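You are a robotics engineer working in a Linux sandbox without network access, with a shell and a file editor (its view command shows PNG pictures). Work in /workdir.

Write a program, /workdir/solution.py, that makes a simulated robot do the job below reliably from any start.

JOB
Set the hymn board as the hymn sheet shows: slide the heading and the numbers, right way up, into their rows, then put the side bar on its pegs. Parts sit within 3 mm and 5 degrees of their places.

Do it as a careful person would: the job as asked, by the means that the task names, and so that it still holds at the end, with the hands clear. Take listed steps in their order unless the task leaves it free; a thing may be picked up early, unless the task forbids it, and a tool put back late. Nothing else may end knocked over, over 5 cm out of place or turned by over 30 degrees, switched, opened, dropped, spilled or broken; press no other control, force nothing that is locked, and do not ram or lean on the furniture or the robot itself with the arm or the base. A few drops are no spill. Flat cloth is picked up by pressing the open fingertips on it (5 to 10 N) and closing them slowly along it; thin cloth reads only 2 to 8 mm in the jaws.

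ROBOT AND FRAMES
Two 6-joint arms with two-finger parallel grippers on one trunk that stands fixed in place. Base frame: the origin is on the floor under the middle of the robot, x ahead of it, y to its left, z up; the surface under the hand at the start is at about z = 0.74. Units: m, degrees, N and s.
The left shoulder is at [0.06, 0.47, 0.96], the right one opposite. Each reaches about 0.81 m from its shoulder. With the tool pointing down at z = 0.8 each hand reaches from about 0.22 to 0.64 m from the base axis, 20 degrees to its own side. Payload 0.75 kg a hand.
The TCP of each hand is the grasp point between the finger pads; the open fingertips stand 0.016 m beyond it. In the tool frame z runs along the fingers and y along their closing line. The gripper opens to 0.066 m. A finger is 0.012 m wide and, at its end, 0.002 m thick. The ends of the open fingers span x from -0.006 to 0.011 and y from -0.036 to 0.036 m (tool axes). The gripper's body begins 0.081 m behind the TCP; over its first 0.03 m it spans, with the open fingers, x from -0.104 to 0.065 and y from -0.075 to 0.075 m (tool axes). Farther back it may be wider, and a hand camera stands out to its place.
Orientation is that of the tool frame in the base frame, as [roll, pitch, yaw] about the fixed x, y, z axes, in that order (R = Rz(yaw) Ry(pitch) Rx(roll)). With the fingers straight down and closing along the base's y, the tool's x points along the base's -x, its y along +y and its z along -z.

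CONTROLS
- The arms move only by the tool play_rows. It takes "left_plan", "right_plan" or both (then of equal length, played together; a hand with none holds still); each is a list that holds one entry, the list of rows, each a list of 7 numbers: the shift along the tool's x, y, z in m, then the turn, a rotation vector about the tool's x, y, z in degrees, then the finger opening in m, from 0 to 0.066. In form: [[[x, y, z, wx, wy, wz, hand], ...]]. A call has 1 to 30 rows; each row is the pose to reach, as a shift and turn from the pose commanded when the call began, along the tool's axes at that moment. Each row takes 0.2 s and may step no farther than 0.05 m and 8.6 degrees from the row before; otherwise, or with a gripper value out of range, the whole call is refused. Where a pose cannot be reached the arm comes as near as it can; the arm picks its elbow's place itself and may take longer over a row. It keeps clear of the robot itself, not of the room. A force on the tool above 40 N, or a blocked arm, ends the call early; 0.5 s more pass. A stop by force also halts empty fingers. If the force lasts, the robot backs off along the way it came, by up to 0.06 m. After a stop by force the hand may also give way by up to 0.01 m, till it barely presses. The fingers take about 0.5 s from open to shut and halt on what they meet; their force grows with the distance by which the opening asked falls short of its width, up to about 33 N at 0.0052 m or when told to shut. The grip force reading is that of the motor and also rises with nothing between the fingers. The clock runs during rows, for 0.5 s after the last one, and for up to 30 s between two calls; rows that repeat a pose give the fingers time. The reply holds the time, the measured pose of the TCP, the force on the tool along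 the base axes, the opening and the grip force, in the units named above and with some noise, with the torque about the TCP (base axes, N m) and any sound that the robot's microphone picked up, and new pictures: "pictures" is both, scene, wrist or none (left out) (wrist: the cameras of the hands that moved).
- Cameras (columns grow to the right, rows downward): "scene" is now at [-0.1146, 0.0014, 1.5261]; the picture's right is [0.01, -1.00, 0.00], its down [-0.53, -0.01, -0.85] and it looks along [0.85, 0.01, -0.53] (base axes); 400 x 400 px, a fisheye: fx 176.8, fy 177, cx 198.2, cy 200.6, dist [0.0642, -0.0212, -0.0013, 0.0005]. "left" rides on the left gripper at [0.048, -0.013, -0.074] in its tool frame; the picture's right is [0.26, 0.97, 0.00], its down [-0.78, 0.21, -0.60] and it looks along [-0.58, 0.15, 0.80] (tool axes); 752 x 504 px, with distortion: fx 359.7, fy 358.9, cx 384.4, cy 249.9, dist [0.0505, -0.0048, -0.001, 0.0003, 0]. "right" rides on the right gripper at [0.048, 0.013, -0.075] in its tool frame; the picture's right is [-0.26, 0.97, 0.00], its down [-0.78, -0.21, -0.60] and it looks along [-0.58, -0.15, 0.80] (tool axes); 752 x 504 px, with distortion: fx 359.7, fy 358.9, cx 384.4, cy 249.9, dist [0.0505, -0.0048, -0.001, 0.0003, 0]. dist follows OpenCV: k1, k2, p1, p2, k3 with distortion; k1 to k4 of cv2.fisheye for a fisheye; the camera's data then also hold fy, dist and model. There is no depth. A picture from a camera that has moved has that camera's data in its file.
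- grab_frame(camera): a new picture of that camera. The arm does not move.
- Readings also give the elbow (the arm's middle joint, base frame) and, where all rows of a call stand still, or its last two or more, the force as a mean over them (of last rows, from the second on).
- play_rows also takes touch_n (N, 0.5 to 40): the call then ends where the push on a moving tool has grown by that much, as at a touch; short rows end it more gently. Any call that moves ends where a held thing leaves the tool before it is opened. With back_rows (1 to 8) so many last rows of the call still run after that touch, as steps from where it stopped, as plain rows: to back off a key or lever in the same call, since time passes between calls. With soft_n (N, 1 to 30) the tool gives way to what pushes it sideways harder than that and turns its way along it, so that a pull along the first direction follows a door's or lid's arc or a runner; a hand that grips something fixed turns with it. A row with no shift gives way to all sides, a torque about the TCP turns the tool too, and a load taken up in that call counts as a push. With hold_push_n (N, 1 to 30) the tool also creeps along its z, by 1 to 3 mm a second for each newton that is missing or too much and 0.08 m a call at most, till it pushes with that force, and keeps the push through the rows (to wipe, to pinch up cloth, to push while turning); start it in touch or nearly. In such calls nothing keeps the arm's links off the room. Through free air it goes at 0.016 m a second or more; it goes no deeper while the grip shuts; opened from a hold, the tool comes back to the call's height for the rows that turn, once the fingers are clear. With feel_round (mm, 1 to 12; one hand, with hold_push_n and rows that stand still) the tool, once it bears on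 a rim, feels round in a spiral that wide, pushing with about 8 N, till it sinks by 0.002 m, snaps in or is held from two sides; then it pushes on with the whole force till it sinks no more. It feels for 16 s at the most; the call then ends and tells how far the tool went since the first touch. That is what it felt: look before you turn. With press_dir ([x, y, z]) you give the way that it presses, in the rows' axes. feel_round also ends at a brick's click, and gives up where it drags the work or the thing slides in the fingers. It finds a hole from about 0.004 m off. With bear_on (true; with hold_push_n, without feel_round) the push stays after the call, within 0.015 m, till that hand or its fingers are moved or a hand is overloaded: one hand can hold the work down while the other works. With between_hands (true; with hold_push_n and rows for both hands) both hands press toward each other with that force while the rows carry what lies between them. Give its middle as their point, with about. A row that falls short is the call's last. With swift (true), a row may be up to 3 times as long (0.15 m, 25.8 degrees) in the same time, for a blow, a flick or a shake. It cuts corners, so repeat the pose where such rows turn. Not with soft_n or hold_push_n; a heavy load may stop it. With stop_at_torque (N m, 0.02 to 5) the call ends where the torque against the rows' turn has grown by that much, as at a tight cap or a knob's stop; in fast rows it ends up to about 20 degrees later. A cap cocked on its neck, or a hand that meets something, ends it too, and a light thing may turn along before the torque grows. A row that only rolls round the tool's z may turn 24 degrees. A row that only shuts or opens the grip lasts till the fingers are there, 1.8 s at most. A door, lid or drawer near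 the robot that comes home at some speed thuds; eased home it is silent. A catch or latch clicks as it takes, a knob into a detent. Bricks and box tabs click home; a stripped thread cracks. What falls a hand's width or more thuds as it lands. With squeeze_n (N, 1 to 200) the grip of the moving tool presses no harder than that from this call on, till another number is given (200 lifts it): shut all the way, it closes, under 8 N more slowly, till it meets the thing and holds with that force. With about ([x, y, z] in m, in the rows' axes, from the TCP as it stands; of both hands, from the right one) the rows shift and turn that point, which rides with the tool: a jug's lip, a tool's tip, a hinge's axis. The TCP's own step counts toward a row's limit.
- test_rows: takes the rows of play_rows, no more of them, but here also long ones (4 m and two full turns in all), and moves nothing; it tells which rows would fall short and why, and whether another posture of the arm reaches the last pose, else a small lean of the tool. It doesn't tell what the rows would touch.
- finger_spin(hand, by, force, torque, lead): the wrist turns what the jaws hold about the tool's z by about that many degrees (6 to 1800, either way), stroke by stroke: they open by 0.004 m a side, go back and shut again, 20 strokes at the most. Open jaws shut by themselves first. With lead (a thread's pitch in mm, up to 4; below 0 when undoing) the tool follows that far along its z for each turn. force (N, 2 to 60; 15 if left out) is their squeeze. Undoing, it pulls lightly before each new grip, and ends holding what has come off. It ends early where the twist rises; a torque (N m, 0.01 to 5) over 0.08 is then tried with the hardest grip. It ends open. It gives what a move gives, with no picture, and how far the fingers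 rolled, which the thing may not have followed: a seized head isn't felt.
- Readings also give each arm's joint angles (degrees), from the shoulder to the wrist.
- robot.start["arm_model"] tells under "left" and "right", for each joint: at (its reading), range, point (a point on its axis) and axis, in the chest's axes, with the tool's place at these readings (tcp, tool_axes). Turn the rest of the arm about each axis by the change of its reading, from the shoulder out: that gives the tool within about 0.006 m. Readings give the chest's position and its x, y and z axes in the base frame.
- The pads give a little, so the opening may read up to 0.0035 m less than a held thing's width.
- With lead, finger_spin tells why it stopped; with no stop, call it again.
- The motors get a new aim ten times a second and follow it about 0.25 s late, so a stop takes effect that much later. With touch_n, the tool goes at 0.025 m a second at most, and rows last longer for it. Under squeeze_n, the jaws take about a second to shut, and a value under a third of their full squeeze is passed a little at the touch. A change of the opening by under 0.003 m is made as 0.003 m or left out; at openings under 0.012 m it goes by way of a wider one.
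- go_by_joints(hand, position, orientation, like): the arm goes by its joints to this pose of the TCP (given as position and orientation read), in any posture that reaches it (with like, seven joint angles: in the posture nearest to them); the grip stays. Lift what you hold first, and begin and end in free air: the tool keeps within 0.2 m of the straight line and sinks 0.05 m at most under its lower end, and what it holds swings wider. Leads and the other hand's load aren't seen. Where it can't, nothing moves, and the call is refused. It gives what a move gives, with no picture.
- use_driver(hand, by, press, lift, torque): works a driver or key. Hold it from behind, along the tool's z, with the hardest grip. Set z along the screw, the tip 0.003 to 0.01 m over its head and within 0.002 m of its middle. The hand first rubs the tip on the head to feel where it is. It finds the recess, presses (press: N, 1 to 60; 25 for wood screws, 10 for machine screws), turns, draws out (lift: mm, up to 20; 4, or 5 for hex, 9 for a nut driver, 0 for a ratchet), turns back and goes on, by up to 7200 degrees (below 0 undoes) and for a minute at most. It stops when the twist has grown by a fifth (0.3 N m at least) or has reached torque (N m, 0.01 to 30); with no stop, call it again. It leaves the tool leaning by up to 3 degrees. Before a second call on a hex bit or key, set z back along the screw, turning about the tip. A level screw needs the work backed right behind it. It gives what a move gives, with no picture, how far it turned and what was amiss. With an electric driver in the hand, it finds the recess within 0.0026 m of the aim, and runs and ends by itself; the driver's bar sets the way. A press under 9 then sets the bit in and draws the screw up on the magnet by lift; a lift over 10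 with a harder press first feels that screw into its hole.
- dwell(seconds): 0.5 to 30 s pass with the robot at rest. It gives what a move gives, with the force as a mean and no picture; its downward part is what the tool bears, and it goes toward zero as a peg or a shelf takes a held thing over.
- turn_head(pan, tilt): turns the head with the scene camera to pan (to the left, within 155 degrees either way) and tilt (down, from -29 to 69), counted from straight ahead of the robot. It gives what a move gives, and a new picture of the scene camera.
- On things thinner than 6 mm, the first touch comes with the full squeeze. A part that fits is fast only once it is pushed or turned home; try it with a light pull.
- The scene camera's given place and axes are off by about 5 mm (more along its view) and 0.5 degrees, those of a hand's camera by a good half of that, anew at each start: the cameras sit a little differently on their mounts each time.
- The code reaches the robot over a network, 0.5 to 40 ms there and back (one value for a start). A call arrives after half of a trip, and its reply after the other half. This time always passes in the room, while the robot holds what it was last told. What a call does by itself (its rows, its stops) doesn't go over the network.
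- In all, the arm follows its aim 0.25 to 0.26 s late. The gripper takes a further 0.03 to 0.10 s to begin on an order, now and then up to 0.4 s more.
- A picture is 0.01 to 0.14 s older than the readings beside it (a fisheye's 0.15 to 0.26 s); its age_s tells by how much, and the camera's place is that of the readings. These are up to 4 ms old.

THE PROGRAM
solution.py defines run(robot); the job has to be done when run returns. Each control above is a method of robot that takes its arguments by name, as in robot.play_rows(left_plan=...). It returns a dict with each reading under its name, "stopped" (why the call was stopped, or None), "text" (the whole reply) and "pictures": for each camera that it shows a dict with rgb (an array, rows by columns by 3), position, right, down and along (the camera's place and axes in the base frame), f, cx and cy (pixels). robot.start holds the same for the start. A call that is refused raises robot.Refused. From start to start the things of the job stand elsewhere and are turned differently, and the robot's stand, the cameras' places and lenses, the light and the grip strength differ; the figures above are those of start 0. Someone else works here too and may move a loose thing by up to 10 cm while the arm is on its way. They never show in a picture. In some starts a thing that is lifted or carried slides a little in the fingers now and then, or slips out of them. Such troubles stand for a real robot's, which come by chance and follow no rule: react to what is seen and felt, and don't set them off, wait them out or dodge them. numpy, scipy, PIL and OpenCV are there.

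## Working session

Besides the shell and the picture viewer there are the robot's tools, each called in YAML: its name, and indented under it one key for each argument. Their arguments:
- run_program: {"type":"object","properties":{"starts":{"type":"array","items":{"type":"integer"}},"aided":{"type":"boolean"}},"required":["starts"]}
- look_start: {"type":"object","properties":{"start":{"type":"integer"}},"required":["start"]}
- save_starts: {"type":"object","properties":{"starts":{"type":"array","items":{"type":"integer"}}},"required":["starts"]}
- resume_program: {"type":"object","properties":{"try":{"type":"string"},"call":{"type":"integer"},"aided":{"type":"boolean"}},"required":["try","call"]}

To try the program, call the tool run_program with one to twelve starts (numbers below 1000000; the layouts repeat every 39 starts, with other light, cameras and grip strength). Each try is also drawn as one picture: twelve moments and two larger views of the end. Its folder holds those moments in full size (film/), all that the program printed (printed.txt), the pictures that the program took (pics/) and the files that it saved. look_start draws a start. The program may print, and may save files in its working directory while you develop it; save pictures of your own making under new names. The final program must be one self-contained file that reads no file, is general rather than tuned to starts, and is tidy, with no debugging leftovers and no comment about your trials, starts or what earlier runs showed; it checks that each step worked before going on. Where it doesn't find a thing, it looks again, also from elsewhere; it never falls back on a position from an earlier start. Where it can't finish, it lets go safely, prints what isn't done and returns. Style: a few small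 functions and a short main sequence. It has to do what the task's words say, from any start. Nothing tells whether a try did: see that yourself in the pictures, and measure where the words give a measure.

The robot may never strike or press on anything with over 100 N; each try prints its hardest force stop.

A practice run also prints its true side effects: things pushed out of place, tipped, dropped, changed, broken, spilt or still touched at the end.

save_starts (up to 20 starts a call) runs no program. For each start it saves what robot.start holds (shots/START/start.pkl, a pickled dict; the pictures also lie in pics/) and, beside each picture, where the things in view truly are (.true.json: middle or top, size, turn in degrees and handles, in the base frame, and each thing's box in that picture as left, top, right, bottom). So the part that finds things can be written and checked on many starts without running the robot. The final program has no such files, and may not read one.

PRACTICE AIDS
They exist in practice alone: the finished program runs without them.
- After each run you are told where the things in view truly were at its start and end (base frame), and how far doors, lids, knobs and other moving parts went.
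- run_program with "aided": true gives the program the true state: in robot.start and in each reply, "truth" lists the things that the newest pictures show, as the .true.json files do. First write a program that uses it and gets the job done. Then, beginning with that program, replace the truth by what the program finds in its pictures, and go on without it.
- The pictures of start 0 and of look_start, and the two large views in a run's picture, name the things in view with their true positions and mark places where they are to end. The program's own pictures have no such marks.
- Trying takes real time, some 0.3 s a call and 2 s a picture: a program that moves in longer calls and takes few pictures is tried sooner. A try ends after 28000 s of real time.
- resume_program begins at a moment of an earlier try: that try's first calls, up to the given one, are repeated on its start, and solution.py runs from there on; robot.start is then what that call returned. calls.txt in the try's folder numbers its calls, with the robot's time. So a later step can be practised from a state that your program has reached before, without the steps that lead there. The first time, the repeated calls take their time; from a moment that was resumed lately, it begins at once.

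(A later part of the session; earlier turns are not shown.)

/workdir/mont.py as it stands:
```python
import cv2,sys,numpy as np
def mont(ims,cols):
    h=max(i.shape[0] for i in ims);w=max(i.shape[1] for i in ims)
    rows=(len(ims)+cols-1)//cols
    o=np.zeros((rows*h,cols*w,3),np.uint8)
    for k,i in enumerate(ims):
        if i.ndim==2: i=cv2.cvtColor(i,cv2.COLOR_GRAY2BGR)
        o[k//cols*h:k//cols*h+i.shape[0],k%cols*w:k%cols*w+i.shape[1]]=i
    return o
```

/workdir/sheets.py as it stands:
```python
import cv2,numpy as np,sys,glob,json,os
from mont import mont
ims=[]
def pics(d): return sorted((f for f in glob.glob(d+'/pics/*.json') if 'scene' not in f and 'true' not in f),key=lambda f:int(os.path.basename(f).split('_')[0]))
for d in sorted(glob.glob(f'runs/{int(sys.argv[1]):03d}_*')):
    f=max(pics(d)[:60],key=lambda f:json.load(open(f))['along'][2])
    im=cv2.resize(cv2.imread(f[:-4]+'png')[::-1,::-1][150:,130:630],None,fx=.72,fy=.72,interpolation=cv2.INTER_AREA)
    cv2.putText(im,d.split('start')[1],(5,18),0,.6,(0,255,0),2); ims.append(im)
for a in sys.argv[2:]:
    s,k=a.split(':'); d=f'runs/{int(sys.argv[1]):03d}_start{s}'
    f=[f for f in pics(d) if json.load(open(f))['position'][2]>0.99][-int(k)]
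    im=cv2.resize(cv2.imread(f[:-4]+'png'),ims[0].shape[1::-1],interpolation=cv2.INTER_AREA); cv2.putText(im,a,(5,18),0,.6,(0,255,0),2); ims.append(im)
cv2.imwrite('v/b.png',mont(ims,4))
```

run_program:
  starts: [861947,930556,129434,493254,507994,849220,837053,237585,793596,240165,49079,701911]

```text
start 861947: the program ran to its end; ended at 1824 s after 876 calls; force stops 0; side effects: none; picture: runs/048_start861947/film.png
truly, at the start (base frame, m): hymn board middle [0.449, -0.048, 0.754], turned -84.0 degrees; side bar middle [0.449, 0.351, 0.747], turned -101.0 degrees; number card middle [0.386, 0.147, 0.754], turned -92.0 degrees; number card middle [0.473, 0.209, 0.754], turned -95.0 degrees; number card middle [0.468, 0.141, 0.754], turned -95.0 degrees; number card middle [0.31, 0.221, 0.754], turned -97.0 degrees; number card middle [0.555, 0.202, 0.754], turned -93.0 degrees; number card middle [0.34, -0.353, 0.754], turned -81.0 degrees; number card middle [0.305, 0.153, 0.754], turned -94.0 degrees; number card middle [0.42, -0.337, 0.754], turned -78.0 degrees; number card middle [0.392, 0.215, 0.754], turned -95.0 degrees; number card middle [0.55, 0.135, 0.754], turned -96.0 degrees; number card middle [0.326, -0.287, 0.754], turned -78.0 degrees; number card middle [0.406, -0.27, 0.754], turned -77.0 degrees; heading card middle [0.517, -0.282, 0.754], turned -77.0 degrees; card rest middle [0.453, -0.295, 0.746], turned -78.0 degrees
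truly, at the end (base frame, m): hymn board middle [0.441, -0.025, 0.754], turned -79.0 degrees; side bar middle [0.436, -0.11, 0.759], turned -79.0 degrees; number card middle [0.3, -0.051, 0.754], turned -79.0 degrees; number card middle [0.308, -0.088, 0.754], turned -79.0 degrees; number card middle [0.487, -0.054, 0.754], turned -79.0 degrees; number card middle [0.367, -0.077, 0.754], turned -79.0 degrees; number card middle [0.419, -0.028, 0.754], turned -79.0 degrees; number card middle [0.427, -0.065, 0.754], turned -79.0 degrees; number card middle [0.352, -0.002, 0.754], turned -79.0 degrees; number card middle [0.36, -0.039, 0.754], turned -79.0 degrees; number card middle [0.412, 0.009, 0.754], turned -79.0 degrees; number card middle [0.292, -0.014, 0.754], turned -79.0 degrees; number card middle [0.472, 0.021, 0.754], turned -79.0 degrees; number card middle [0.48, -0.016, 0.754], turned -79.0 degrees; heading card middle [0.54, -0.005, 0.754], turned -79.0 degrees; folded teal t-shirt middle [0.408, 0.543, 0.791], turned -90.0 degrees

start 930556: the program ran to its end; ended at 1208 s after 612 calls; force stops 0; side effects: none; picture: runs/048_start930556/film.png
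truly, at the start (base frame, m): hymn board middle [0.558, 0.122, 0.754], turned -89.0 degrees; side bar middle [0.579, 0.494, 0.747], turned -93.0 degrees; number card middle [0.499, 0.297, 0.754], turned -87.0 degrees; number card middle [0.58, 0.367, 0.754], turned -90.0 degrees; number card middle [0.581, 0.299, 0.754], turned -90.0 degrees; number card middle [0.416, 0.364, 0.754], turned -91.0 degrees; number card middle [0.662, 0.368, 0.754], turned -88.0 degrees; number card middle [0.418, -0.135, 0.754], turned -106.0 degrees; number card middle [0.417, 0.296, 0.754], turned -89.0 degrees; number card middle [0.497, -0.155, 0.754], turned -103.0 degrees; number card middle [0.498, 0.365, 0.754], turned -89.0 degrees; number card middle [0.663, 0.3, 0.754], turned -90.0 degrees; number card middle [0.434, -0.069, 0.754], turned -104.0 degrees; number card middle [0.514, -0.089, 0.754], turned -102.0 degrees; heading card middle [0.609, -0.148, 0.754], turned -103.0 degrees; card rest middle [0.54, 0.332, 0.746], turned -89.0 degrees
truly, at the end (base frame, m): hymn board middle [0.559, 0.114, 0.754], turned -90.0 degrees; side bar middle [0.538, 0.031, 0.759], turned -90.0 degrees; number card middle [0.416, 0.115, 0.754], turned -90.0 degrees; number card middle [0.598, 0.115, 0.754], turned -90.0 degrees; number card middle [0.599, 0.077, 0.754], turned -90.0 degrees; number card middle [0.538, 0.153, 0.754], turned -90.0 degrees; number card middle [0.477, 0.153, 0.754], turned -90.0 degrees; number card middle [0.416, 0.153, 0.754], turned -90.0 degrees; number card middle [0.538, 0.115, 0.754], turned -90.0 degrees; number card middle [0.477, 0.115, 0.754], turned -90.0 degrees; number card middle [0.477, 0.077, 0.754], turned -90.0 degrees; number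 card middle [0.538, 0.077, 0.754], turned -90.0 degrees; number card middle [0.599, 0.153, 0.754], turned -90.0 degrees; number card middle [0.416, 0.077, 0.754], turned -90.0 degrees; heading card middle [0.66, 0.115, 0.754], turned -90.0 degrees; brass keeper middle [0.397, -0.415, 0.748], turned -98.0 degrees
trying again: a part is not where it was
trying again: a part is not where it was

start 129434: the program ran to its end; ended at 1267 s after 613 calls; force stops 0; side effects: none; picture: runs/048_start129434/film.png
truly, at the start (base frame, m): hymn board middle [0.526, 0.095, 0.754], turned -86.0 degrees; side bar middle [0.576, 0.475, 0.747], turned -104.0 degrees; number card middle [0.514, 0.282, 0.754], turned -92.0 degrees; number card middle [0.601, 0.344, 0.754], turned -95.0 degrees; number card middle [0.595, 0.276, 0.754], turned -95.0 degrees; number card middle [0.437, 0.356, 0.754], turned -96.0 degrees; number card middle [0.682, 0.337, 0.754], turned -93.0 degrees; number card middle [0.413, -0.157, 0.754], turned -100.0 degrees; number card middle [0.432, 0.288, 0.754], turned -94.0 degrees; number card middle [0.494, -0.169, 0.754], turned -97.0 degrees; number card middle [0.519, 0.35, 0.754], turned -95.0 degrees; number card middle [0.677, 0.27, 0.754], turned -96.0 degrees; number card middle [0.422, -0.09, 0.754], turned -98.0 degrees; number card middle [0.503, -0.101, 0.754], turned -96.0 degrees; heading card middle [0.604, -0.15, 0.754], turned -97.0 degrees; card rest middle [0.557, 0.313, 0.746], turned -94.0 degrees
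truly, at the end (base frame, m): hymn board middle [0.526, 0.083, 0.754], turned -88.0 degrees; side bar middle [0.509, -0.001, 0.759], turned -88.0 degrees; number card middle [0.383, 0.078, 0.754], turned -88.0 degrees; number card middle [0.385, 0.04, 0.754], turned -88.0 degrees; number card middle [0.567, 0.048, 0.754], turned -88.0 degrees; number card middle [0.445, 0.043, 0.754], turned -88.0 degrees; number card middle [0.442, 0.119, 0.754], turned -88.0 degrees; number card middle [0.506, 0.044, 0.754], turned -88.0 degrees; number card middle [0.505, 0.083, 0.754], turned -88.0 degrees; number card middle [0.444, 0.08, 0.754], turned -88.0 degrees; number card middle [0.504, 0.121, 0.754], turned -88.0 degrees; number card middle [0.381, 0.116, 0.754], turned -88.0 degrees; number card middle [0.564, 0.124, 0.754], turned -88.0 degrees; number card middle [0.566, 0.086, 0.754], turned -88.0 degrees; heading card middle [0.626, 0.088, 0.754], turned -88.0 degrees; brass keeper middle [0.397, -0.415, 0.748], turned -98.0 degrees

start 493254: the program ran to its end; ended at 1070 s after 555 calls; force stops 0; side effects: none; picture: runs/048_start493254/film.png
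truly, at the start (base frame, m): hymn board middle [0.479, 0.058, 0.754], turned -85.0 degrees; side bar middle [0.482, 0.459, 0.747], turned 86.0 degrees; number card middle [0.446, 0.256, 0.754], turned -96.0 degrees; number card middle [0.536, 0.312, 0.754], turned -99.0 degrees; number card middle [0.527, 0.245, 0.754], turned -99.0 degrees; number card middle [0.374, 0.335, 0.754], turned -100.0 degrees; number card middle [0.617, 0.301, 0.754], turned -97.0 degrees; number card middle [0.344, -0.249, 0.754], turned -91.0 degrees; number card middle [0.364, 0.268, 0.754], turned -98.0 degrees; number card middle [0.426, -0.248, 0.754], turned -89.0 degrees; number card middle [0.455, 0.323, 0.754], turned -98.0 degrees; number card middle [0.608, 0.233, 0.754], turned -99.0 degrees; number card middle [0.343, -0.181, 0.754], turned -89.0 degrees; number card middle [0.425, -0.18, 0.754], turned -88.0 degrees; heading card middle [0.532, -0.213, 0.754], turned -88.0 degrees; card rest middle [0.466, -0.213, 0.746], turned -89.0 degrees
truly, at the end (base frame, m): hymn board middle [0.488, 0.064, 0.754], turned -89.0 degrees; side bar middle [0.469, -0.019, 0.759], turned 91.0 degrees; number card middle [0.344, 0.062, 0.754], turned -89.0 degrees; number card middle [0.346, 0.024, 0.754], turned -89.0 degrees; number card middle [0.528, 0.028, 0.754], turned -89.0 degrees; number card middle [0.407, 0.025, 0.754], turned -89.0 degrees; number card middle [0.466, 0.065, 0.754], turned -89.0 degrees; number card middle [0.468, 0.027, 0.754], turned -89.0 degrees; number card middle [0.404, 0.101, 0.754], turned -89.0 degrees; number card middle [0.405, 0.063, 0.754], turned -89.0 degrees; number card middle [0.465, 0.103, 0.754], turned -89.0 degrees; number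 card middle [0.343, 0.1, 0.754], turned -89.0 degrees; number card middle [0.526, 0.104, 0.754], turned -89.0 degrees; number card middle [0.527, 0.066, 0.754], turned -89.0 degrees; heading card middle [0.589, 0.067, 0.754], turned -89.0 degrees; brass keeper middle [0.347, -0.465, 0.748], turned -98.0 degrees

start 507994: the program ran to its end; ended at 1057 s after 527 calls; force stops 0; side effects: none; picture: runs/048_start507994/film.png
truly, at the start (base frame, m): hymn board middle [0.438, 0.112, 0.754], turned -95.0 degrees; side bar middle [0.427, 0.512, 0.747], turned 91.0 degrees; number card middle [0.377, 0.296, 0.754], turned -84.0 degrees; number card middle [0.455, 0.368, 0.754], turned -87.0 degrees; number card middle [0.459, 0.3, 0.754], turned -88.0 degrees; number card middle [0.291, 0.359, 0.754], turned -89.0 degrees; number card middle [0.537, 0.373, 0.754], turned -86.0 degrees; number card middle [0.384, -0.137, 0.754], turned -92.0 degrees; number card middle [0.295, 0.291, 0.754], turned -86.0 degrees; number card middle [0.466, -0.137, 0.754], turned -90.0 degrees; number card middle [0.373, 0.363, 0.754], turned -87.0 degrees; number card middle [0.541, 0.305, 0.754], turned -88.0 degrees; number card middle [0.385, -0.069, 0.754], turned -90.0 degrees; number card middle [0.467, -0.069, 0.754], turned -89.0 degrees; heading card middle [0.573, -0.103, 0.754], turned -89.0 degrees; card rest middle [0.416, 0.332, 0.746], turned -87.0 degrees
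truly, at the end (base frame, m): hymn board middle [0.436, 0.108, 0.754], turned -96.0 degrees; side bar middle [0.406, 0.027, 0.759], turned 84.0 degrees; number card middle [0.294, 0.124, 0.754], turned -96.0 degrees; number card middle [0.475, 0.104, 0.754], turned -96.0 degrees; number card middle [0.471, 0.066, 0.754], turned -96.0 degrees; number card middle [0.35, 0.08, 0.754], turned -96.0 degrees; number card middle [0.415, 0.11, 0.754], turned -96.0 degrees; number card middle [0.298, 0.162, 0.754], turned -96.0 degrees; number card middle [0.359, 0.155, 0.754], turned -96.0 degrees; number card middle [0.354, 0.118, 0.754], turned -96.0 degrees; number card middle [0.42, 0.148, 0.754], turned -96.0 degrees; number card middle [0.411, 0.072, 0.754], turned -97.0 degrees; number card middle [0.48, 0.142, 0.754], turned -96.0 degrees; number card middle [0.289, 0.087, 0.754], turned -96.0 degrees; heading card middle [0.536, 0.097, 0.754], turned -96.0 degrees; brass keeper middle [0.297, -0.415, 0.748], turned -98.0 degrees

start 849220: the program ran to its end; ended at 1452 s after 687 calls; force stops 0; side effects: none; picture: runs/048_start849220/film.png
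truly, at the start (base frame, m): hymn board middle [0.477, 0.022, 0.754], turned -86.0 degrees; side bar middle [0.527, 0.392, 0.747], turned -84.0 degrees; number card middle [0.423, 0.2, 0.754], turned -86.0 degrees; number card middle [0.504, 0.269, 0.754], turned -89.0 degrees; number card middle [0.505, 0.201, 0.754], turned -90.0 degrees; number card middle [0.34, 0.266, 0.754], turned -91.0 degrees; number card middle [0.586, 0.271, 0.754], turned -88.0 degrees; number card middle [0.399, -0.305, 0.754], turned -79.0 degrees; number card middle [0.341, 0.198, 0.754], turned -89.0 degrees; number card middle [0.479, -0.286, 0.754], turned -76.0 degrees; number card middle [0.422, 0.268, 0.754], turned -89.0 degrees; number card middle [0.587, 0.203, 0.754], turned -90.0 degrees; number card middle [0.384, -0.239, 0.754], turned -77.0 degrees; number card middle [0.463, -0.22, 0.754], turned -75.0 degrees; heading card middle [0.575, -0.229, 0.754], turned -76.0 degrees; card rest middle [0.511, -0.244, 0.746], turned -77.0 degrees
truly, at the end (base frame, m): hymn board middle [0.486, 0.029, 0.754], turned -88.0 degrees; side bar middle [0.469, -0.055, 0.759], turned -88.0 degrees; number card middle [0.343, 0.024, 0.754], turned -88.0 degrees; number card middle [0.345, -0.014, 0.754], turned -88.0 degrees; number card middle [0.527, -0.007, 0.754], turned -88.0 degrees; number card middle [0.406, -0.012, 0.754], turned -88.0 degrees; number card middle [0.465, 0.028, 0.754], turned -88.0 degrees; number card middle [0.341, 0.062, 0.754], turned -88.0 degrees; number card middle [0.402, 0.064, 0.754], turned -88.0 degrees; number card middle [0.404, 0.026, 0.754], turned -88.0 degrees; number card middle [0.463, 0.066, 0.754], turned -88.0 degrees; number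 card middle [0.467, -0.01, 0.754], turned -88.0 degrees; number card middle [0.524, 0.069, 0.754], turned -88.0 degrees; number card middle [0.526, 0.031, 0.754], turned -88.0 degrees; heading card middle [0.587, 0.033, 0.754], turned -88.0 degrees; brass keeper middle [0.347, -0.44, 0.748], turned -82.0 degrees
trying again: the left arm was stopped: stopped in row 9 (left hand): the held thing left the tool; the commanded pose is now the measured one
trying again: the right arm was stopped: stopped in row 4 (right hand): the held thing left the tool; the commanded pose is now the measured one

start 837053: the program ran to its end; ended at 1050 s after 529 calls; force stops 0; side effects: none; picture: runs/048_start837053/film.png
truly, at the start (base frame, m): hymn board middle [0.417, 0.151, 0.754], turned -90.0 degrees; side bar middle [0.409, 0.506, 0.747], turned -85.0 degrees; number card middle [0.428, 0.325, 0.754], turned -81.0 degrees; number card middle [0.502, 0.402, 0.754], turned -84.0 degrees; number card middle [0.509, 0.334, 0.754], turned -85.0 degrees; number card middle [0.339, 0.383, 0.754], turned -86.0 degrees; number card middle [0.583, 0.411, 0.754], turned -82.0 degrees; number card middle [0.313, -0.078, 0.754], turned -97.0 degrees; number card middle [0.346, 0.316, 0.754], turned -83.0 degrees; number card middle [0.394, -0.085, 0.754], turned -94.0 degrees; number card middle [0.42, 0.393, 0.754], turned -84.0 degrees; number card middle [0.591, 0.344, 0.754], turned -85.0 degrees; number card middle [0.318, -0.011, 0.754], turned -95.0 degrees; number card middle [0.4, -0.017, 0.754], turned -93.0 degrees; heading card middle [0.503, -0.06, 0.754], turned -94.0 degrees; card rest middle [0.438, -0.055, 0.746], turned -95.0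 degrees
truly, at the end (base frame, m): hymn board middle [0.417, 0.152, 0.754], turned -91.0 degrees; side bar middle [0.396, 0.069, 0.759], turned -91.0 degrees; number card middle [0.458, 0.191, 0.754], turned -91.0 degrees; number card middle [0.273, 0.117, 0.754], turned -91.0 degrees; number card middle [0.457, 0.114, 0.754], turned -91.0 degrees; number card middle [0.396, 0.191, 0.754], turned -91.0 degrees; number card middle [0.396, 0.153, 0.754], turned -91.0 degrees; number card middle [0.274, 0.193, 0.754], turned -91.0 degrees; number card middle [0.335, 0.192, 0.754], turned -91.0 degrees; number card middle [0.335, 0.154, 0.754], turned -91.0 degrees; number card middle [0.335, 0.116, 0.754], turned -91.0 degrees; number card middle [0.396, 0.115, 0.754], turned -91.0 degrees; number card middle [0.274, 0.155, 0.754], turned -91.0 degrees; number card middle [0.457, 0.153, 0.754], turned -91.0 degrees; heading card middle [0.518, 0.152, 0.754], turned -91.0 degrees; raffle sign middle [0.292, -0.565, 0.768], turned -90.0 degrees
trying again: the left arm was stopped: stopped in row 10 (left hand): the held thing left the tool; the commanded pose is now the measured one

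start 237585: the program ran to its end; ended at 1343 s after 686 calls; force stops 0; side effects: none; picture: runs/048_start237585/film.png
truly, at the start (base frame, m): hymn board middle [0.447, -0.012, 0.754], turned -91.0 degrees; side bar middle [0.449, 0.38, 0.747], turned -103.0 degrees; number card middle [0.432, 0.184, 0.754], turned -88.0 degrees; number card middle [0.514, 0.251, 0.754], turned -91.0 degrees; number card middle [0.514, 0.183, 0.754], turned -91.0 degrees; number card middle [0.35, 0.252, 0.754], turned -92.0 degrees; number card middle [0.596, 0.251, 0.754], turned -89.0 degrees; number card middle [0.336, -0.249, 0.754], turned -106.0 degrees; number card middle [0.35, 0.184, 0.754], turned -90.0 degrees; number card middle [0.416, -0.268, 0.754], turned -103.0 degrees; number card middle [0.432, 0.252, 0.754], turned -90.0 degrees; number card middle [0.596, 0.183, 0.754], turned -91.0 degrees; number card middle [0.352, -0.182, 0.754], turned -104.0 degrees; number card middle [0.432, -0.202, 0.754], turned -102.0 degrees; heading card middle [0.527, -0.259, 0.754], turned -102.0 degrees; card rest middle [0.473, 0.217, 0.746], turned -90.0 degrees
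truly, at the end (base frame, m): hymn board middle [0.448, -0.011, 0.754], turned -90.0 degrees; side bar middle [0.426, -0.094, 0.759], turned -90.0 degrees; number card middle [0.305, -0.009, 0.754], turned -90.0 degrees; number card middle [0.305, -0.047, 0.754], turned -90.0 degrees; number card middle [0.488, -0.048, 0.754], turned -90.0 degrees; number card middle [0.427, 0.028, 0.754], turned -90.0 degrees; number card middle [0.366, 0.029, 0.754], turned -90.0 degrees; number card middle [0.427, -0.048, 0.754], turned -90.0 degrees; number card middle [0.427, -0.01, 0.754], turned -90.0 degrees; number card middle [0.366, -0.009, 0.754], turned -90.0 degrees; number card middle [0.366, -0.047, 0.754], turned -90.0 degrees; number card middle [0.305, 0.029, 0.754], turned -90.0 degrees; number card middle [0.488, 0.028, 0.754], turned -90.0 degrees; number card middle [0.488, -0.01, 0.754], turned -90.0 degrees; heading card middle [0.549, -0.011, 0.754], turned -90.0 degrees; brass keeper middle [0.297, -0.515, 0.748], turned -98.0 degrees
trying again: the right arm was stopped: stopped in row 18 (right hand): the held thing left the tool; the commanded pose is now the measured one

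start 793596: the program ran to its end; ended at 1093 s after 543 calls; force stops 0; side effects: none; picture: runs/048_start793596/film.png
truly, at the start (base frame, m): hymn board middle [0.372, 0.06, 0.754], turned -87.0 degrees; side bar middle [0.378, 0.421, 0.747], turned 90.0 degrees; number card middle [0.362, 0.227, 0.754], turned -86.0 degrees; number card middle [0.443, 0.296, 0.754], turned -90.0 degrees; number card middle [0.444, 0.228, 0.754], turned -90.0 degrees; number card middle [0.279, 0.293, 0.754], turned -91.0 degrees; number card middle [0.525, 0.298, 0.754], turned -88.0 degrees; number card middle [0.255, -0.2, 0.754], turned -107.0 degrees; number card middle [0.28, 0.225, 0.754], turned -89.0 degrees; number card middle [0.335, -0.221, 0.754], turned -104.0 degrees; number card middle [0.361, 0.295, 0.754], turned -89.0 degrees; number card middle [0.526, 0.23, 0.754], turned -90.0 degrees; number card middle [0.273, -0.134, 0.754], turned -105.0 degrees; number card middle [0.352, -0.156, 0.754], turned -103.0 degrees; heading card middle [0.446, -0.216, 0.754], turned -104.0 degrees; card rest middle [0.402, 0.262, 0.746], turned -89.0 degrees
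truly, at the end (base frame, m): hymn board middle [0.375, 0.06, 0.754], turned -86.0 degrees; side bar middle [0.36, -0.024, 0.759], turned 94.0 degrees; number card middle [0.232, 0.052, 0.754], turned -86.0 degrees; number card middle [0.235, 0.014, 0.754], turned -86.0 degrees; number card middle [0.418, 0.025, 0.754], turned -86.0 degrees; number card middle [0.296, 0.018, 0.754], turned -86.0 degrees; number card middle [0.354, 0.059, 0.754], turned -86.0 degrees; number card middle [0.23, 0.09, 0.754], turned -86.0 degrees; number card middle [0.29, 0.093, 0.754], turned -86.0 degrees; number card middle [0.293, 0.056, 0.754], turned -86.0 degrees; number card middle [0.351, 0.097, 0.754], turned -86.0 degrees; number card middle [0.357, 0.021, 0.754], turned -86.0 degrees; number card middle [0.412, 0.101, 0.754], turned -86.0 degrees; number card middle [0.414, 0.063, 0.754], turned -86.0 degrees; heading card middle [0.476, 0.067, 0.754], turned -86.0 degrees; ticket drum middle [0.42, -0.425, 0.795], turned 180.0 degrees

start 240165: the program ran to its end; ended at 1396 s after 692 calls; force stops 0; side effects: none; picture: runs/048_start240165/film.png
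truly, at the start (base frame, m): hymn board middle [0.391, 0.027, 0.754], turned -89.0 degrees; side bar middle [0.362, 0.383, 0.747], turned 75.0 degrees; number card middle [0.333, 0.195, 0.754], turned -88.0 degrees; number card middle [0.416, 0.263, 0.754], turned -91.0 degrees; number card middle [0.415, 0.195, 0.754], turned -92.0 degrees; number card middle [0.252, 0.264, 0.754], turned -93.0 degrees; number card middle [0.498, 0.262, 0.754], turned -90.0 degrees; number card middle [0.258, -0.28, 0.754], turned -99.0 degrees; number card middle [0.251, 0.196, 0.754], turned -90.0 degrees; number card middle [0.34, -0.291, 0.754], turned -96.0 degrees; number card middle [0.334, 0.263, 0.754], turned -91.0 degrees; number card middle [0.497, 0.194, 0.754], turned -92.0 degrees; number card middle [0.267, -0.213, 0.754], turned -97.0 degrees; number card middle [0.348, -0.223, 0.754], turned -96.0 degrees; heading card middle [0.45, -0.27, 0.754], turned -96.0 degrees; card rest middle [0.374, 0.229, 0.746], turned -91.0 degrees
truly, at the end (base frame, m): hymn board middle [0.397, 0.04, 0.754], turned -91.0 degrees; side bar middle [0.374, -0.042, 0.759], turned 89.0 degrees; number card middle [0.254, 0.044, 0.754], turned -91.0 degrees; number card middle [0.254, 0.006, 0.754], turned -91.0 degrees; number card middle [0.437, 0.002, 0.754], turned -91.0 degrees; number card middle [0.377, 0.079, 0.754], turned -91.0 degrees; number card middle [0.377, 0.041, 0.754], turned -91.0 degrees; number card middle [0.376, 0.003, 0.754], turned -91.0 degrees; number card middle [0.316, 0.081, 0.754], turned -91.0 degrees; number card middle [0.315, 0.043, 0.754], turned -91.0 degrees; number card middle [0.315, 0.005, 0.754], turned -91.0 degrees; number card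 middle [0.255, 0.082, 0.754], turned -91.0 degrees; number card middle [0.438, 0.078, 0.754], turned -91.0 degrees; number card middle [0.438, 0.04, 0.754], turned -91.0 degrees; heading card middle [0.499, 0.038, 0.754], turned -91.0 degrees; ticket drum middle [0.42, -0.475, 0.795], turned 180.0 degrees
trying again: the right arm was stopped: stopped in row 13 (right hand): the held thing left the tool; the commanded pose is now the measured one
trying again: the left arm was stopped: stopped in row 13 (left hand): the held thing left the tool; the commanded pose is now the measured one
trying again: a part is not where it was
trying again: the right arm was stopped: stopped in row 3 (right hand): the held thing left the tool; the commanded pose is now the measured one
trying again: a part is not where it was

start 49079: the program ran to its end; ended at 1494 s after 785 calls; force stops 0; side effects: none; picture: runs/048_start49079/film.png
truly, at the start (base frame, m): hymn board middle [0.432, 0.058, 0.754], turned 86.0 degrees; side bar middle [0.406, 0.483, 0.747], turned -88.0 degrees; number card middle [0.404, 0.277, 0.754], turned -85.0 degrees; number card middle [0.483, 0.348, 0.754], turned -89.0 degrees; number card middle [0.486, 0.28, 0.754], turned -89.0 degrees; number card middle [0.319, 0.342, 0.754], turned -90.0 degrees; number card middle [0.565, 0.351, 0.754], turned -87.0 degrees; number card middle [0.32, -0.191, 0.754], turned -102.0 degrees; number card middle [0.322, 0.274, 0.754], turned -88.0 degrees; number card middle [0.401, -0.205, 0.754], turned -100.0 degrees; number card middle [0.401, 0.345, 0.754], turned -88.0 degrees; number card middle [0.568, 0.283, 0.754], turned -89.0 degrees; number card middle [0.332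, -0.124, 0.754], turned -100.0 degrees; number card middle [0.413, -0.138, 0.754], turned -99.0 degrees; heading card middle [0.512, -0.191, 0.754], turned -99.0 degrees; card rest middle [0.444, 0.313, 0.746], turned -88.0 degrees
truly, at the end (base frame, m): hymn board middle [0.439, 0.046, 0.754], turned 88.0 degrees; side bar middle [0.463, 0.128, 0.759], turned -92.0 degrees; number card middle [0.398, 0.009, 0.754], turned 88.0 degrees; number card middle [0.399, 0.047, 0.754], turned 88.0 degrees; number card middle [0.401, 0.084, 0.754], turned 88.0 degrees; number card middle [0.459, 0.007, 0.754], turned 88.0 degrees; number card middle [0.52, 0.005, 0.754], turned 88.0 degrees; number card middle [0.581, 0.003, 0.754], turned 88.0 degrees; number card middle [0.46, 0.045, 0.754], turned 88.0 degrees; number card middle [0.521, 0.043, 0.754], turned 88.0 degrees; number card middle [0.523, 0.081, 0.754], turned 88.0 degrees; number card middle [0.461, 0.083, 0.754], turned 88.0 degrees; number card middle [0.582, 0.041, 0.754], turned 88.0 degrees; number card middle [0.583, 0.079, 0.754], turned 88.0 degrees; heading card middle [0.338, 0.049, 0.754], turned 88.0 degrees; brass keeper middle [0.297, -0.465, 0.748], turned -98.0 degrees
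trying again: the left arm was stopped: stopped in row 7 (left hand): the held thing left the tool; the commanded pose is now the measured one
trying again: the part does not go in

start 701911: the program ran to its end; ended at 1190 s after 609 calls; force stops 0; side effects: none; picture: runs/048_start701911/film.png
truly, at the start (base frame, m): hymn board middle [0.526, 0.043, 0.754], turned -90.0 degrees; side bar middle [0.537, 0.393, 0.747], turned -102.0 degrees; number card middle [0.499, 0.205, 0.754], turned -84.0 degrees; number card middle [0.578, 0.278, 0.754], turned -88.0 degrees; number card middle [0.581, 0.21, 0.754], turned -88.0 degrees; number card middle [0.414, 0.269, 0.754], turned -89.0 degrees; number card middle [0.659, 0.282, 0.754], turned -86.0 degrees; number card middle [0.387, -0.215, 0.754], turned -103.0 degrees; number card middle [0.417, 0.201, 0.754], turned -87.0 degrees; number card middle [0.468, -0.231, 0.754], turned -101.0 degrees; number card middle [0.496, 0.273, 0.754], turned -87.0 degrees; number card middle [0.663, 0.214, 0.754], turned -88.0 degrees; number card middle [0.401, -0.148, 0.754], turned -101.0 degrees; number card middle [0.481, -0.164, 0.754], turned -100.0 degrees; heading card middle [0.579, -0.218, 0.754], turned -100.0 degrees; card rest middle [0.538, 0.241, 0.746], turned -87.0 degrees
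truly, at the end (base frame, m): hymn board middle [0.527, 0.043, 0.754], turned -89.0 degrees; side bar middle [0.507, -0.04, 0.759], turned -89.0 degrees; number card middle [0.384, 0.042, 0.754], turned -89.0 degrees; number card middle [0.384, 0.003, 0.754], turned -89.0 degrees; number card middle [0.567, 0.007, 0.754], turned -89.0 degrees; number card middle [0.446, 0.005, 0.754], turned -89.0 degrees; number card middle [0.444, 0.081, 0.754], turned -89.0 degrees; number card middle [0.506, 0.006, 0.754], turned -89.0 degrees; number card middle [0.506, 0.044, 0.754], turned -89.0 degrees; number card middle [0.445, 0.043, 0.754], turned -89.0 degrees; number card middle [0.504, 0.082, 0.754], turned -89.0 degrees; number card middle [0.383, 0.08, 0.754], turned -89.0 degrees; number card middle [0.565, 0.083, 0.754], turned -89.0 degrees; number card middle [0.566, 0.045, 0.754], turned -89.0 degrees; heading card middle [0.628, 0.046, 0.754], turned -89.0 degrees; brass keeper middle [0.397, -0.465, 0.748], turned -98.0 degrees
```

```bash
cd /workdir && md5sum solution.py final_b.py && cat ends2.py && python3 ends2.py 48; ls
```

```text
3fefab39972f205aa87ef1531aab191d  solution.py
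3fefab39972f205aa87ef1531aab191d  final_b.py
import cv2,numpy as np,sys,glob,json,os
from mont import mont
ims=[]
for d in sorted(glob.glob(f'runs/{int(sys.argv[1]):03d}_*')):
    s=d.split('start')[1]
    fs=sorted((f for f in glob.glob(d+'/pics/*.json') if 'scene' not in f and 'true' not in f),key=lambda f:int(os.path.basename(f).split('_')[0]))
    f=[f for f in fs if json.load(open(f))['position'][2]>0.99][-1]
    im=cv2.imread(f[:-4]+'png')[:,136:636]; im=cv2.resize(im,None,fx=.72,fy=.72,interpolation=cv2.INTER_AREA)
    cv2.putText(im,s,(5,18),0,.6,(0,255,0),2); ims.append(im)
cv2.imwrite('v/a.png',mont(ims,4))
D2.pkl
ba.py
ba2.py
build.sh
cal.py
calls.py
dev.py
dev_bar.py
dev_exp.py
dev_replay.py
dev_stop.py
draw.txt
e1.py
e10.py
e11.py
e12.py
e13.py
e14.py
e15.py
e16.py
e2.py
e3.py
e4.py
e5.py
e6.py
e7.py
e8.py
e9.py
ed.py
ends.py
ends2.py
f0a.txt
f0b.txt
f2.py
fa.txt
fake.py
fake2.py
fb.txt
feas.py
feas2.py
feas3.py
final_a.py
final_b.py
fitboard.py
fitfing.py
geo.py
kin.py
lay.py
lg.sh
lib.py
meas.py
mk.py
mk2.py
mk3.py
mont.py
o1.txt
o2.txt
ov.py
pb.pkl
pf.pkl
pics
pl.py
pv.py
replay.py
rl.py
rowtest.py
rowtest2.py
rowtest3.py
runs
sheets.py
shots
solution.py
src
src_v0
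src_v1
src_v2
src_v3
src_v4
src_v5
src_v6
src_v7
src_v8
src_v9
st.py
start0
strip.py
t1.py
t10.py
t11.py
t12.py
t13.py
t14.py
t15.py
t2.py
t20.py
t21.py
t22.py
t23.py
t24.py
t25.py
t26.py
t27.py
t28.py
t29.py
t3.py
t30.py
t31.py
t4.py
t40.py
t41.py
t42.py
t43.py
t5.py
t50.py
t51.py
t52.py
t53.py
t54.py
t55.py
t56.py
t57.py
t6.py
t7.py
t8.py
t9.py
th.py
tik.py
tik2.py
tik3.py
tik4.py
tik5.py
tik6.py
tj.py
tk.py
tn.py
tn2.py
tob.py
tq.py
truthlib.py
ts.py
v
vl.py
x1.py
x2.py
x3.py
x4.py
x5.py
x6.py
x7.py
x8.py
xlib.py
```

View /workdir/v/a.png

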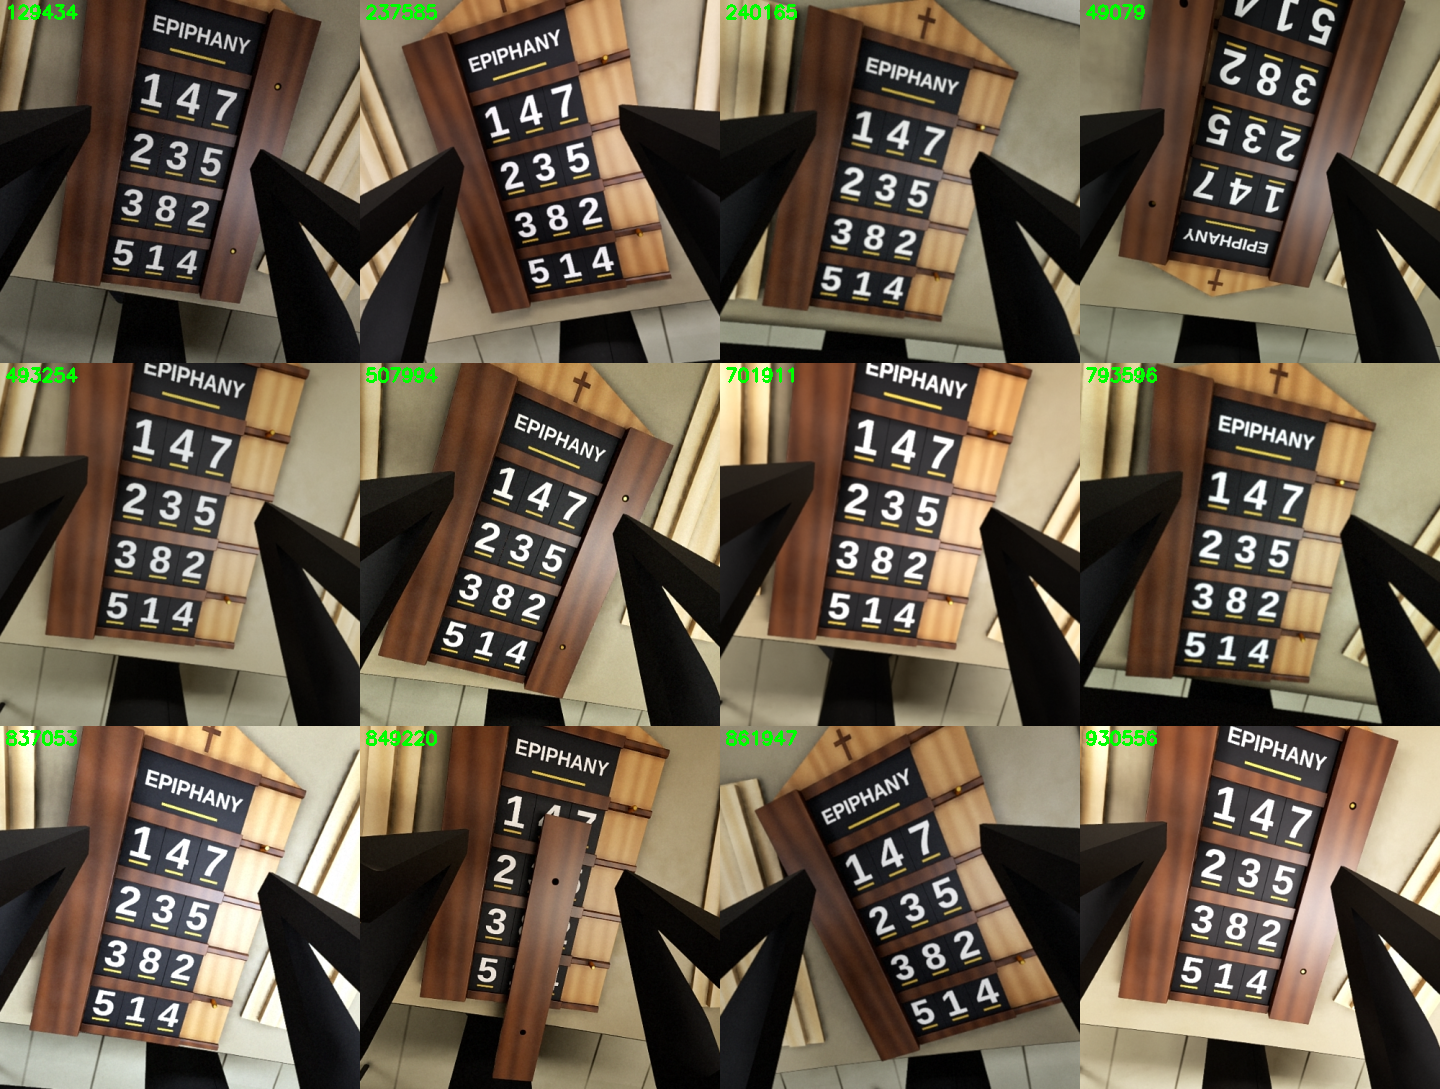

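```bash
cd /workdir && python3 sheets.py 48; cat meas.py | head -60; ls runs | tail -14
```

```text
import sys,numpy as np
from scipy.optimize import least_squares
# each line: start, board x y yaw, bar x y, number cards x y ..., heading x y  (true end poses, mm)
rows=-143.2+61*np.arange(5); slots=np.array([[x,y] for y in rows[:4] for x in (-39,-1,37)])
for l in sys.stdin:
    s,bx,by,yaw,*p=map(float,l.split()); p=np.array(p).reshape(-1,2)-[bx,by]
    def err(a):
        c,n=np.cos(np.radians(a)),np.sin(np.radians(a)); q=p@[[c,-n],[n,c]]
        k=np.linalg.norm(q[1:-1,None]-slots,axis=2).argmin(1)
        return q-np.r_[[[83.5,-21.2]],slots[k],[[-1,rows[4]]]],len(set(k))
    a=min(np.linspace(yaw-.5,yaw+.5,21),key=lambda a:(err(a)[0]**2).sum()); e,n=err(a); d=np.linalg.norm(e,axis=1)
    print(int(s),'slots',n,'bar %.1f  worst number %.1f  heading %.1f mm'%(d[0],d[1:-1].max(),d[-1]))
045_start131172
047_start93
048_start129434
048_start237585
048_start240165
048_start49079
048_start493254
048_start507994
048_start701911
048_start793596
048_start837053
048_start849220
048_start861947
048_start930556
```

```bash
cd /workdir && ls runs/048_start849220 runs/048_start849220/film && cat runs/048_start849220/printed.txt | tail -30; for d in runs/048_*; do echo "== $d"; tail -n 2 $d/printed.txt; done
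```

```text
runs/048_start849220:
calls.txt
film
film.png
pics
printed.txt
solution.py

runs/048_start849220/film:
00_0s.png
01_50s.png
02_95s.png
03_156s.png
04_254s.png
05_356s.png
06_552s.png
07_721s.png
08_896s.png
09_1110s.png
10_1265s.png
11_1452s.png
trying again: the left arm was stopped: stopped in row 9 (left hand): the held thing left the tool; the commanded pose is now the measured one
trying again: the right arm was stopped: stopped in row 4 (right hand): the held thing left the tool; the commanded pose is now the measured one
== runs/048_start129434
== runs/048_start237585
trying again: the right arm was stopped: stopped in row 18 (right hand): the held thing left the tool; the commanded pose is now the measured one
== runs/048_start240165
trying again: the right arm was stopped: stopped in row 3 (right hand): the held thing left the tool; the commanded pose is now the measured one
trying again: a part is not where it was
== runs/048_start49079
trying again: the left arm was stopped: stopped in row 7 (left hand): the held thing left the tool; the commanded pose is now the measured one
trying again: the part does not go in
== runs/048_start493254
== runs/048_start507994
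== runs/048_start701911
== runs/048_start793596
== runs/048_start837053
trying again: the left arm was stopped: stopped in row 10 (left hand): the held thing left the tool; the commanded pose is now the measured one
== runs/048_start849220
trying again: the left arm was stopped: stopped in row 9 (left hand): the held thing left the tool; the commanded pose is now the measured one
trying again: the right arm was stopped: stopped in row 4 (right hand): the held thing left the tool; the commanded pose is now the measured one
== runs/048_start861947
== runs/048_start930556
trying again: a part is not where it was
trying again: a part is not where it was
```

View /workdir/v/b.png

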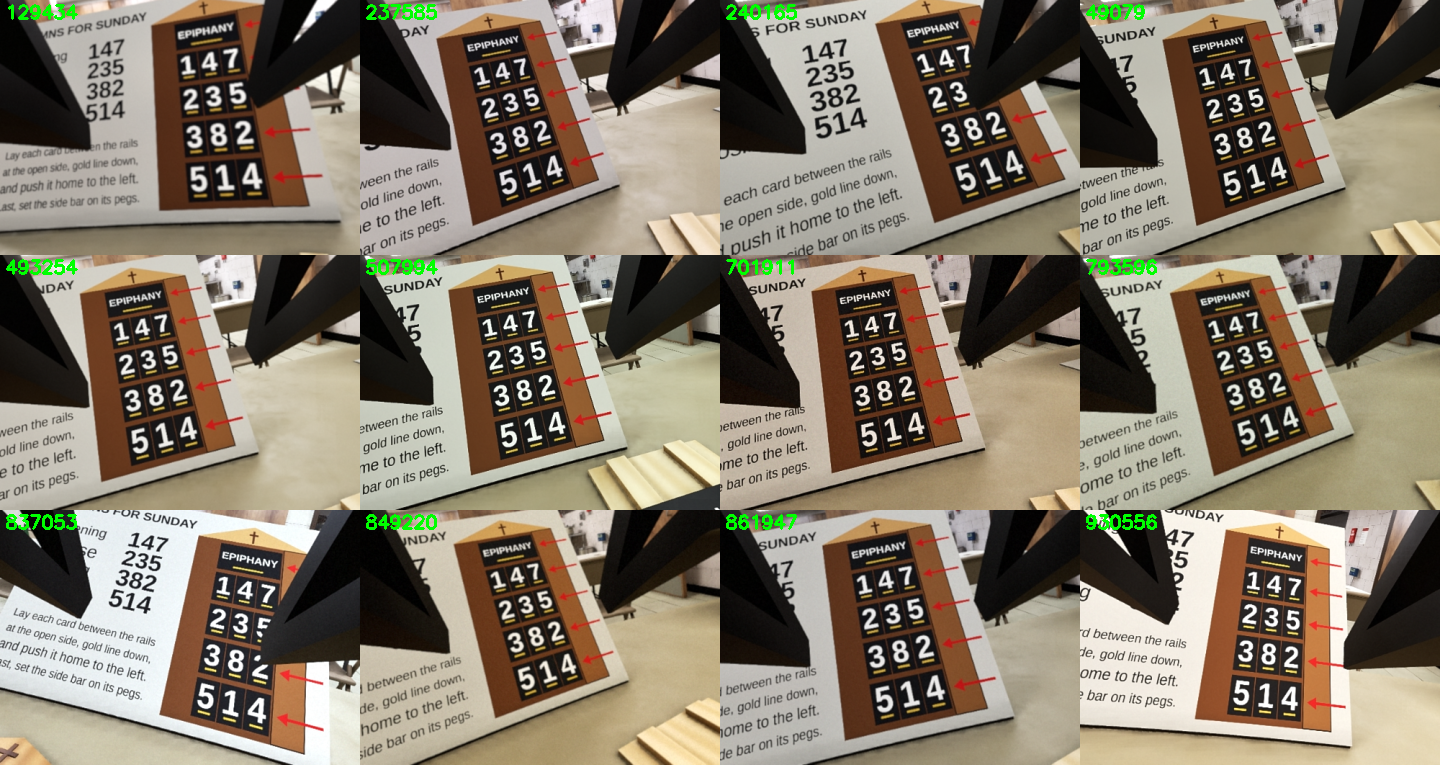

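View /workdir/runs/048_start849220/film.png

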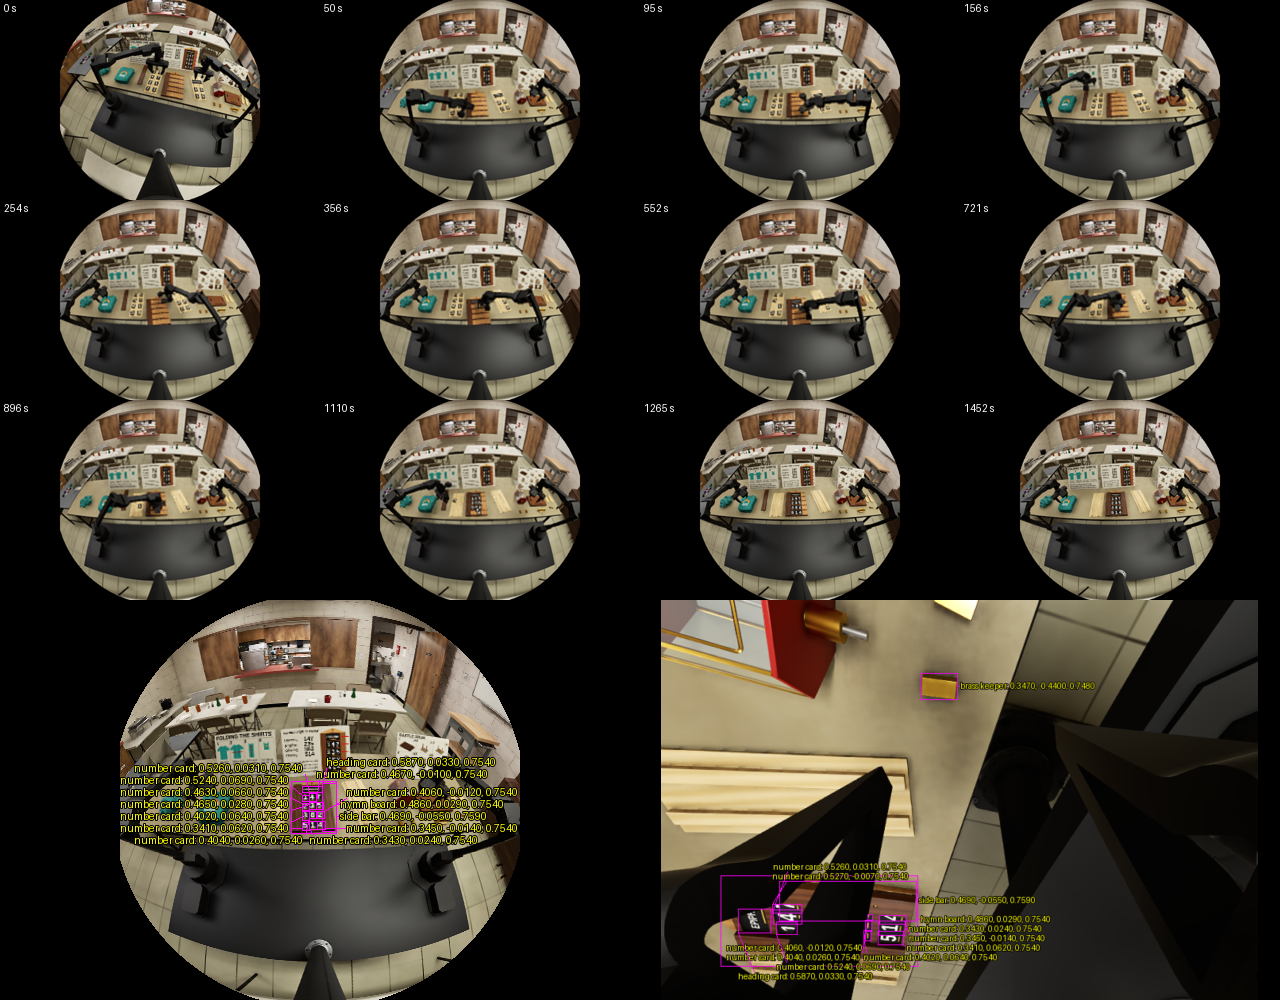

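```bash
cd /workdir && cat > ends3.py <<'E'
import cv2,numpy as np,sys,glob,json,os
from mont import mont
ims=[]
for d in sorted(glob.glob(f'runs/{int(sys.argv[1]):03d}_*')):
    s=d.split('start')[1]
    fs=sorted((f for f in glob.glob(d+'/pics/*.png') if 'scene' not in f),key=lambda f:int(os.path.basename(f).split('_')[0]))
    im=cv2.imread(fs[-1]); im=cv2.resize(im,None,fx=.6,fy=.6,interpolation=cv2.INTER_AREA)
    cv2.putText(im,s,(5,18),0,.6,(0,255,0),2); ims.append(im)
cv2.imwrite('v/c.png',mont(ims,3))
E
python3 ends3.py 48; md5sum solution.py runs/048_*/solution.py | awk '{print $1}' | uniq -c; grep -c "held thing left" runs/048_*/printed.txt; grep -n "open(\|imwrite\|truth\|pickle" solution.py
```

```text
     13 3fefab39972f205aa87ef1531aab191d
runs/048_start129434/printed.txt:0
runs/048_start237585/printed.txt:1
runs/048_start240165/printed.txt:3
runs/048_start49079/printed.txt:1
runs/048_start493254/printed.txt:0
runs/048_start507994/printed.txt:0
runs/048_start701911/printed.txt:0
runs/048_start793596/printed.txt:0
runs/048_start837053/printed.txt:1
runs/048_start849220/printed.txt:2
runs/048_start861947/printed.txt:0
runs/048_start930556/printed.txt:0
```

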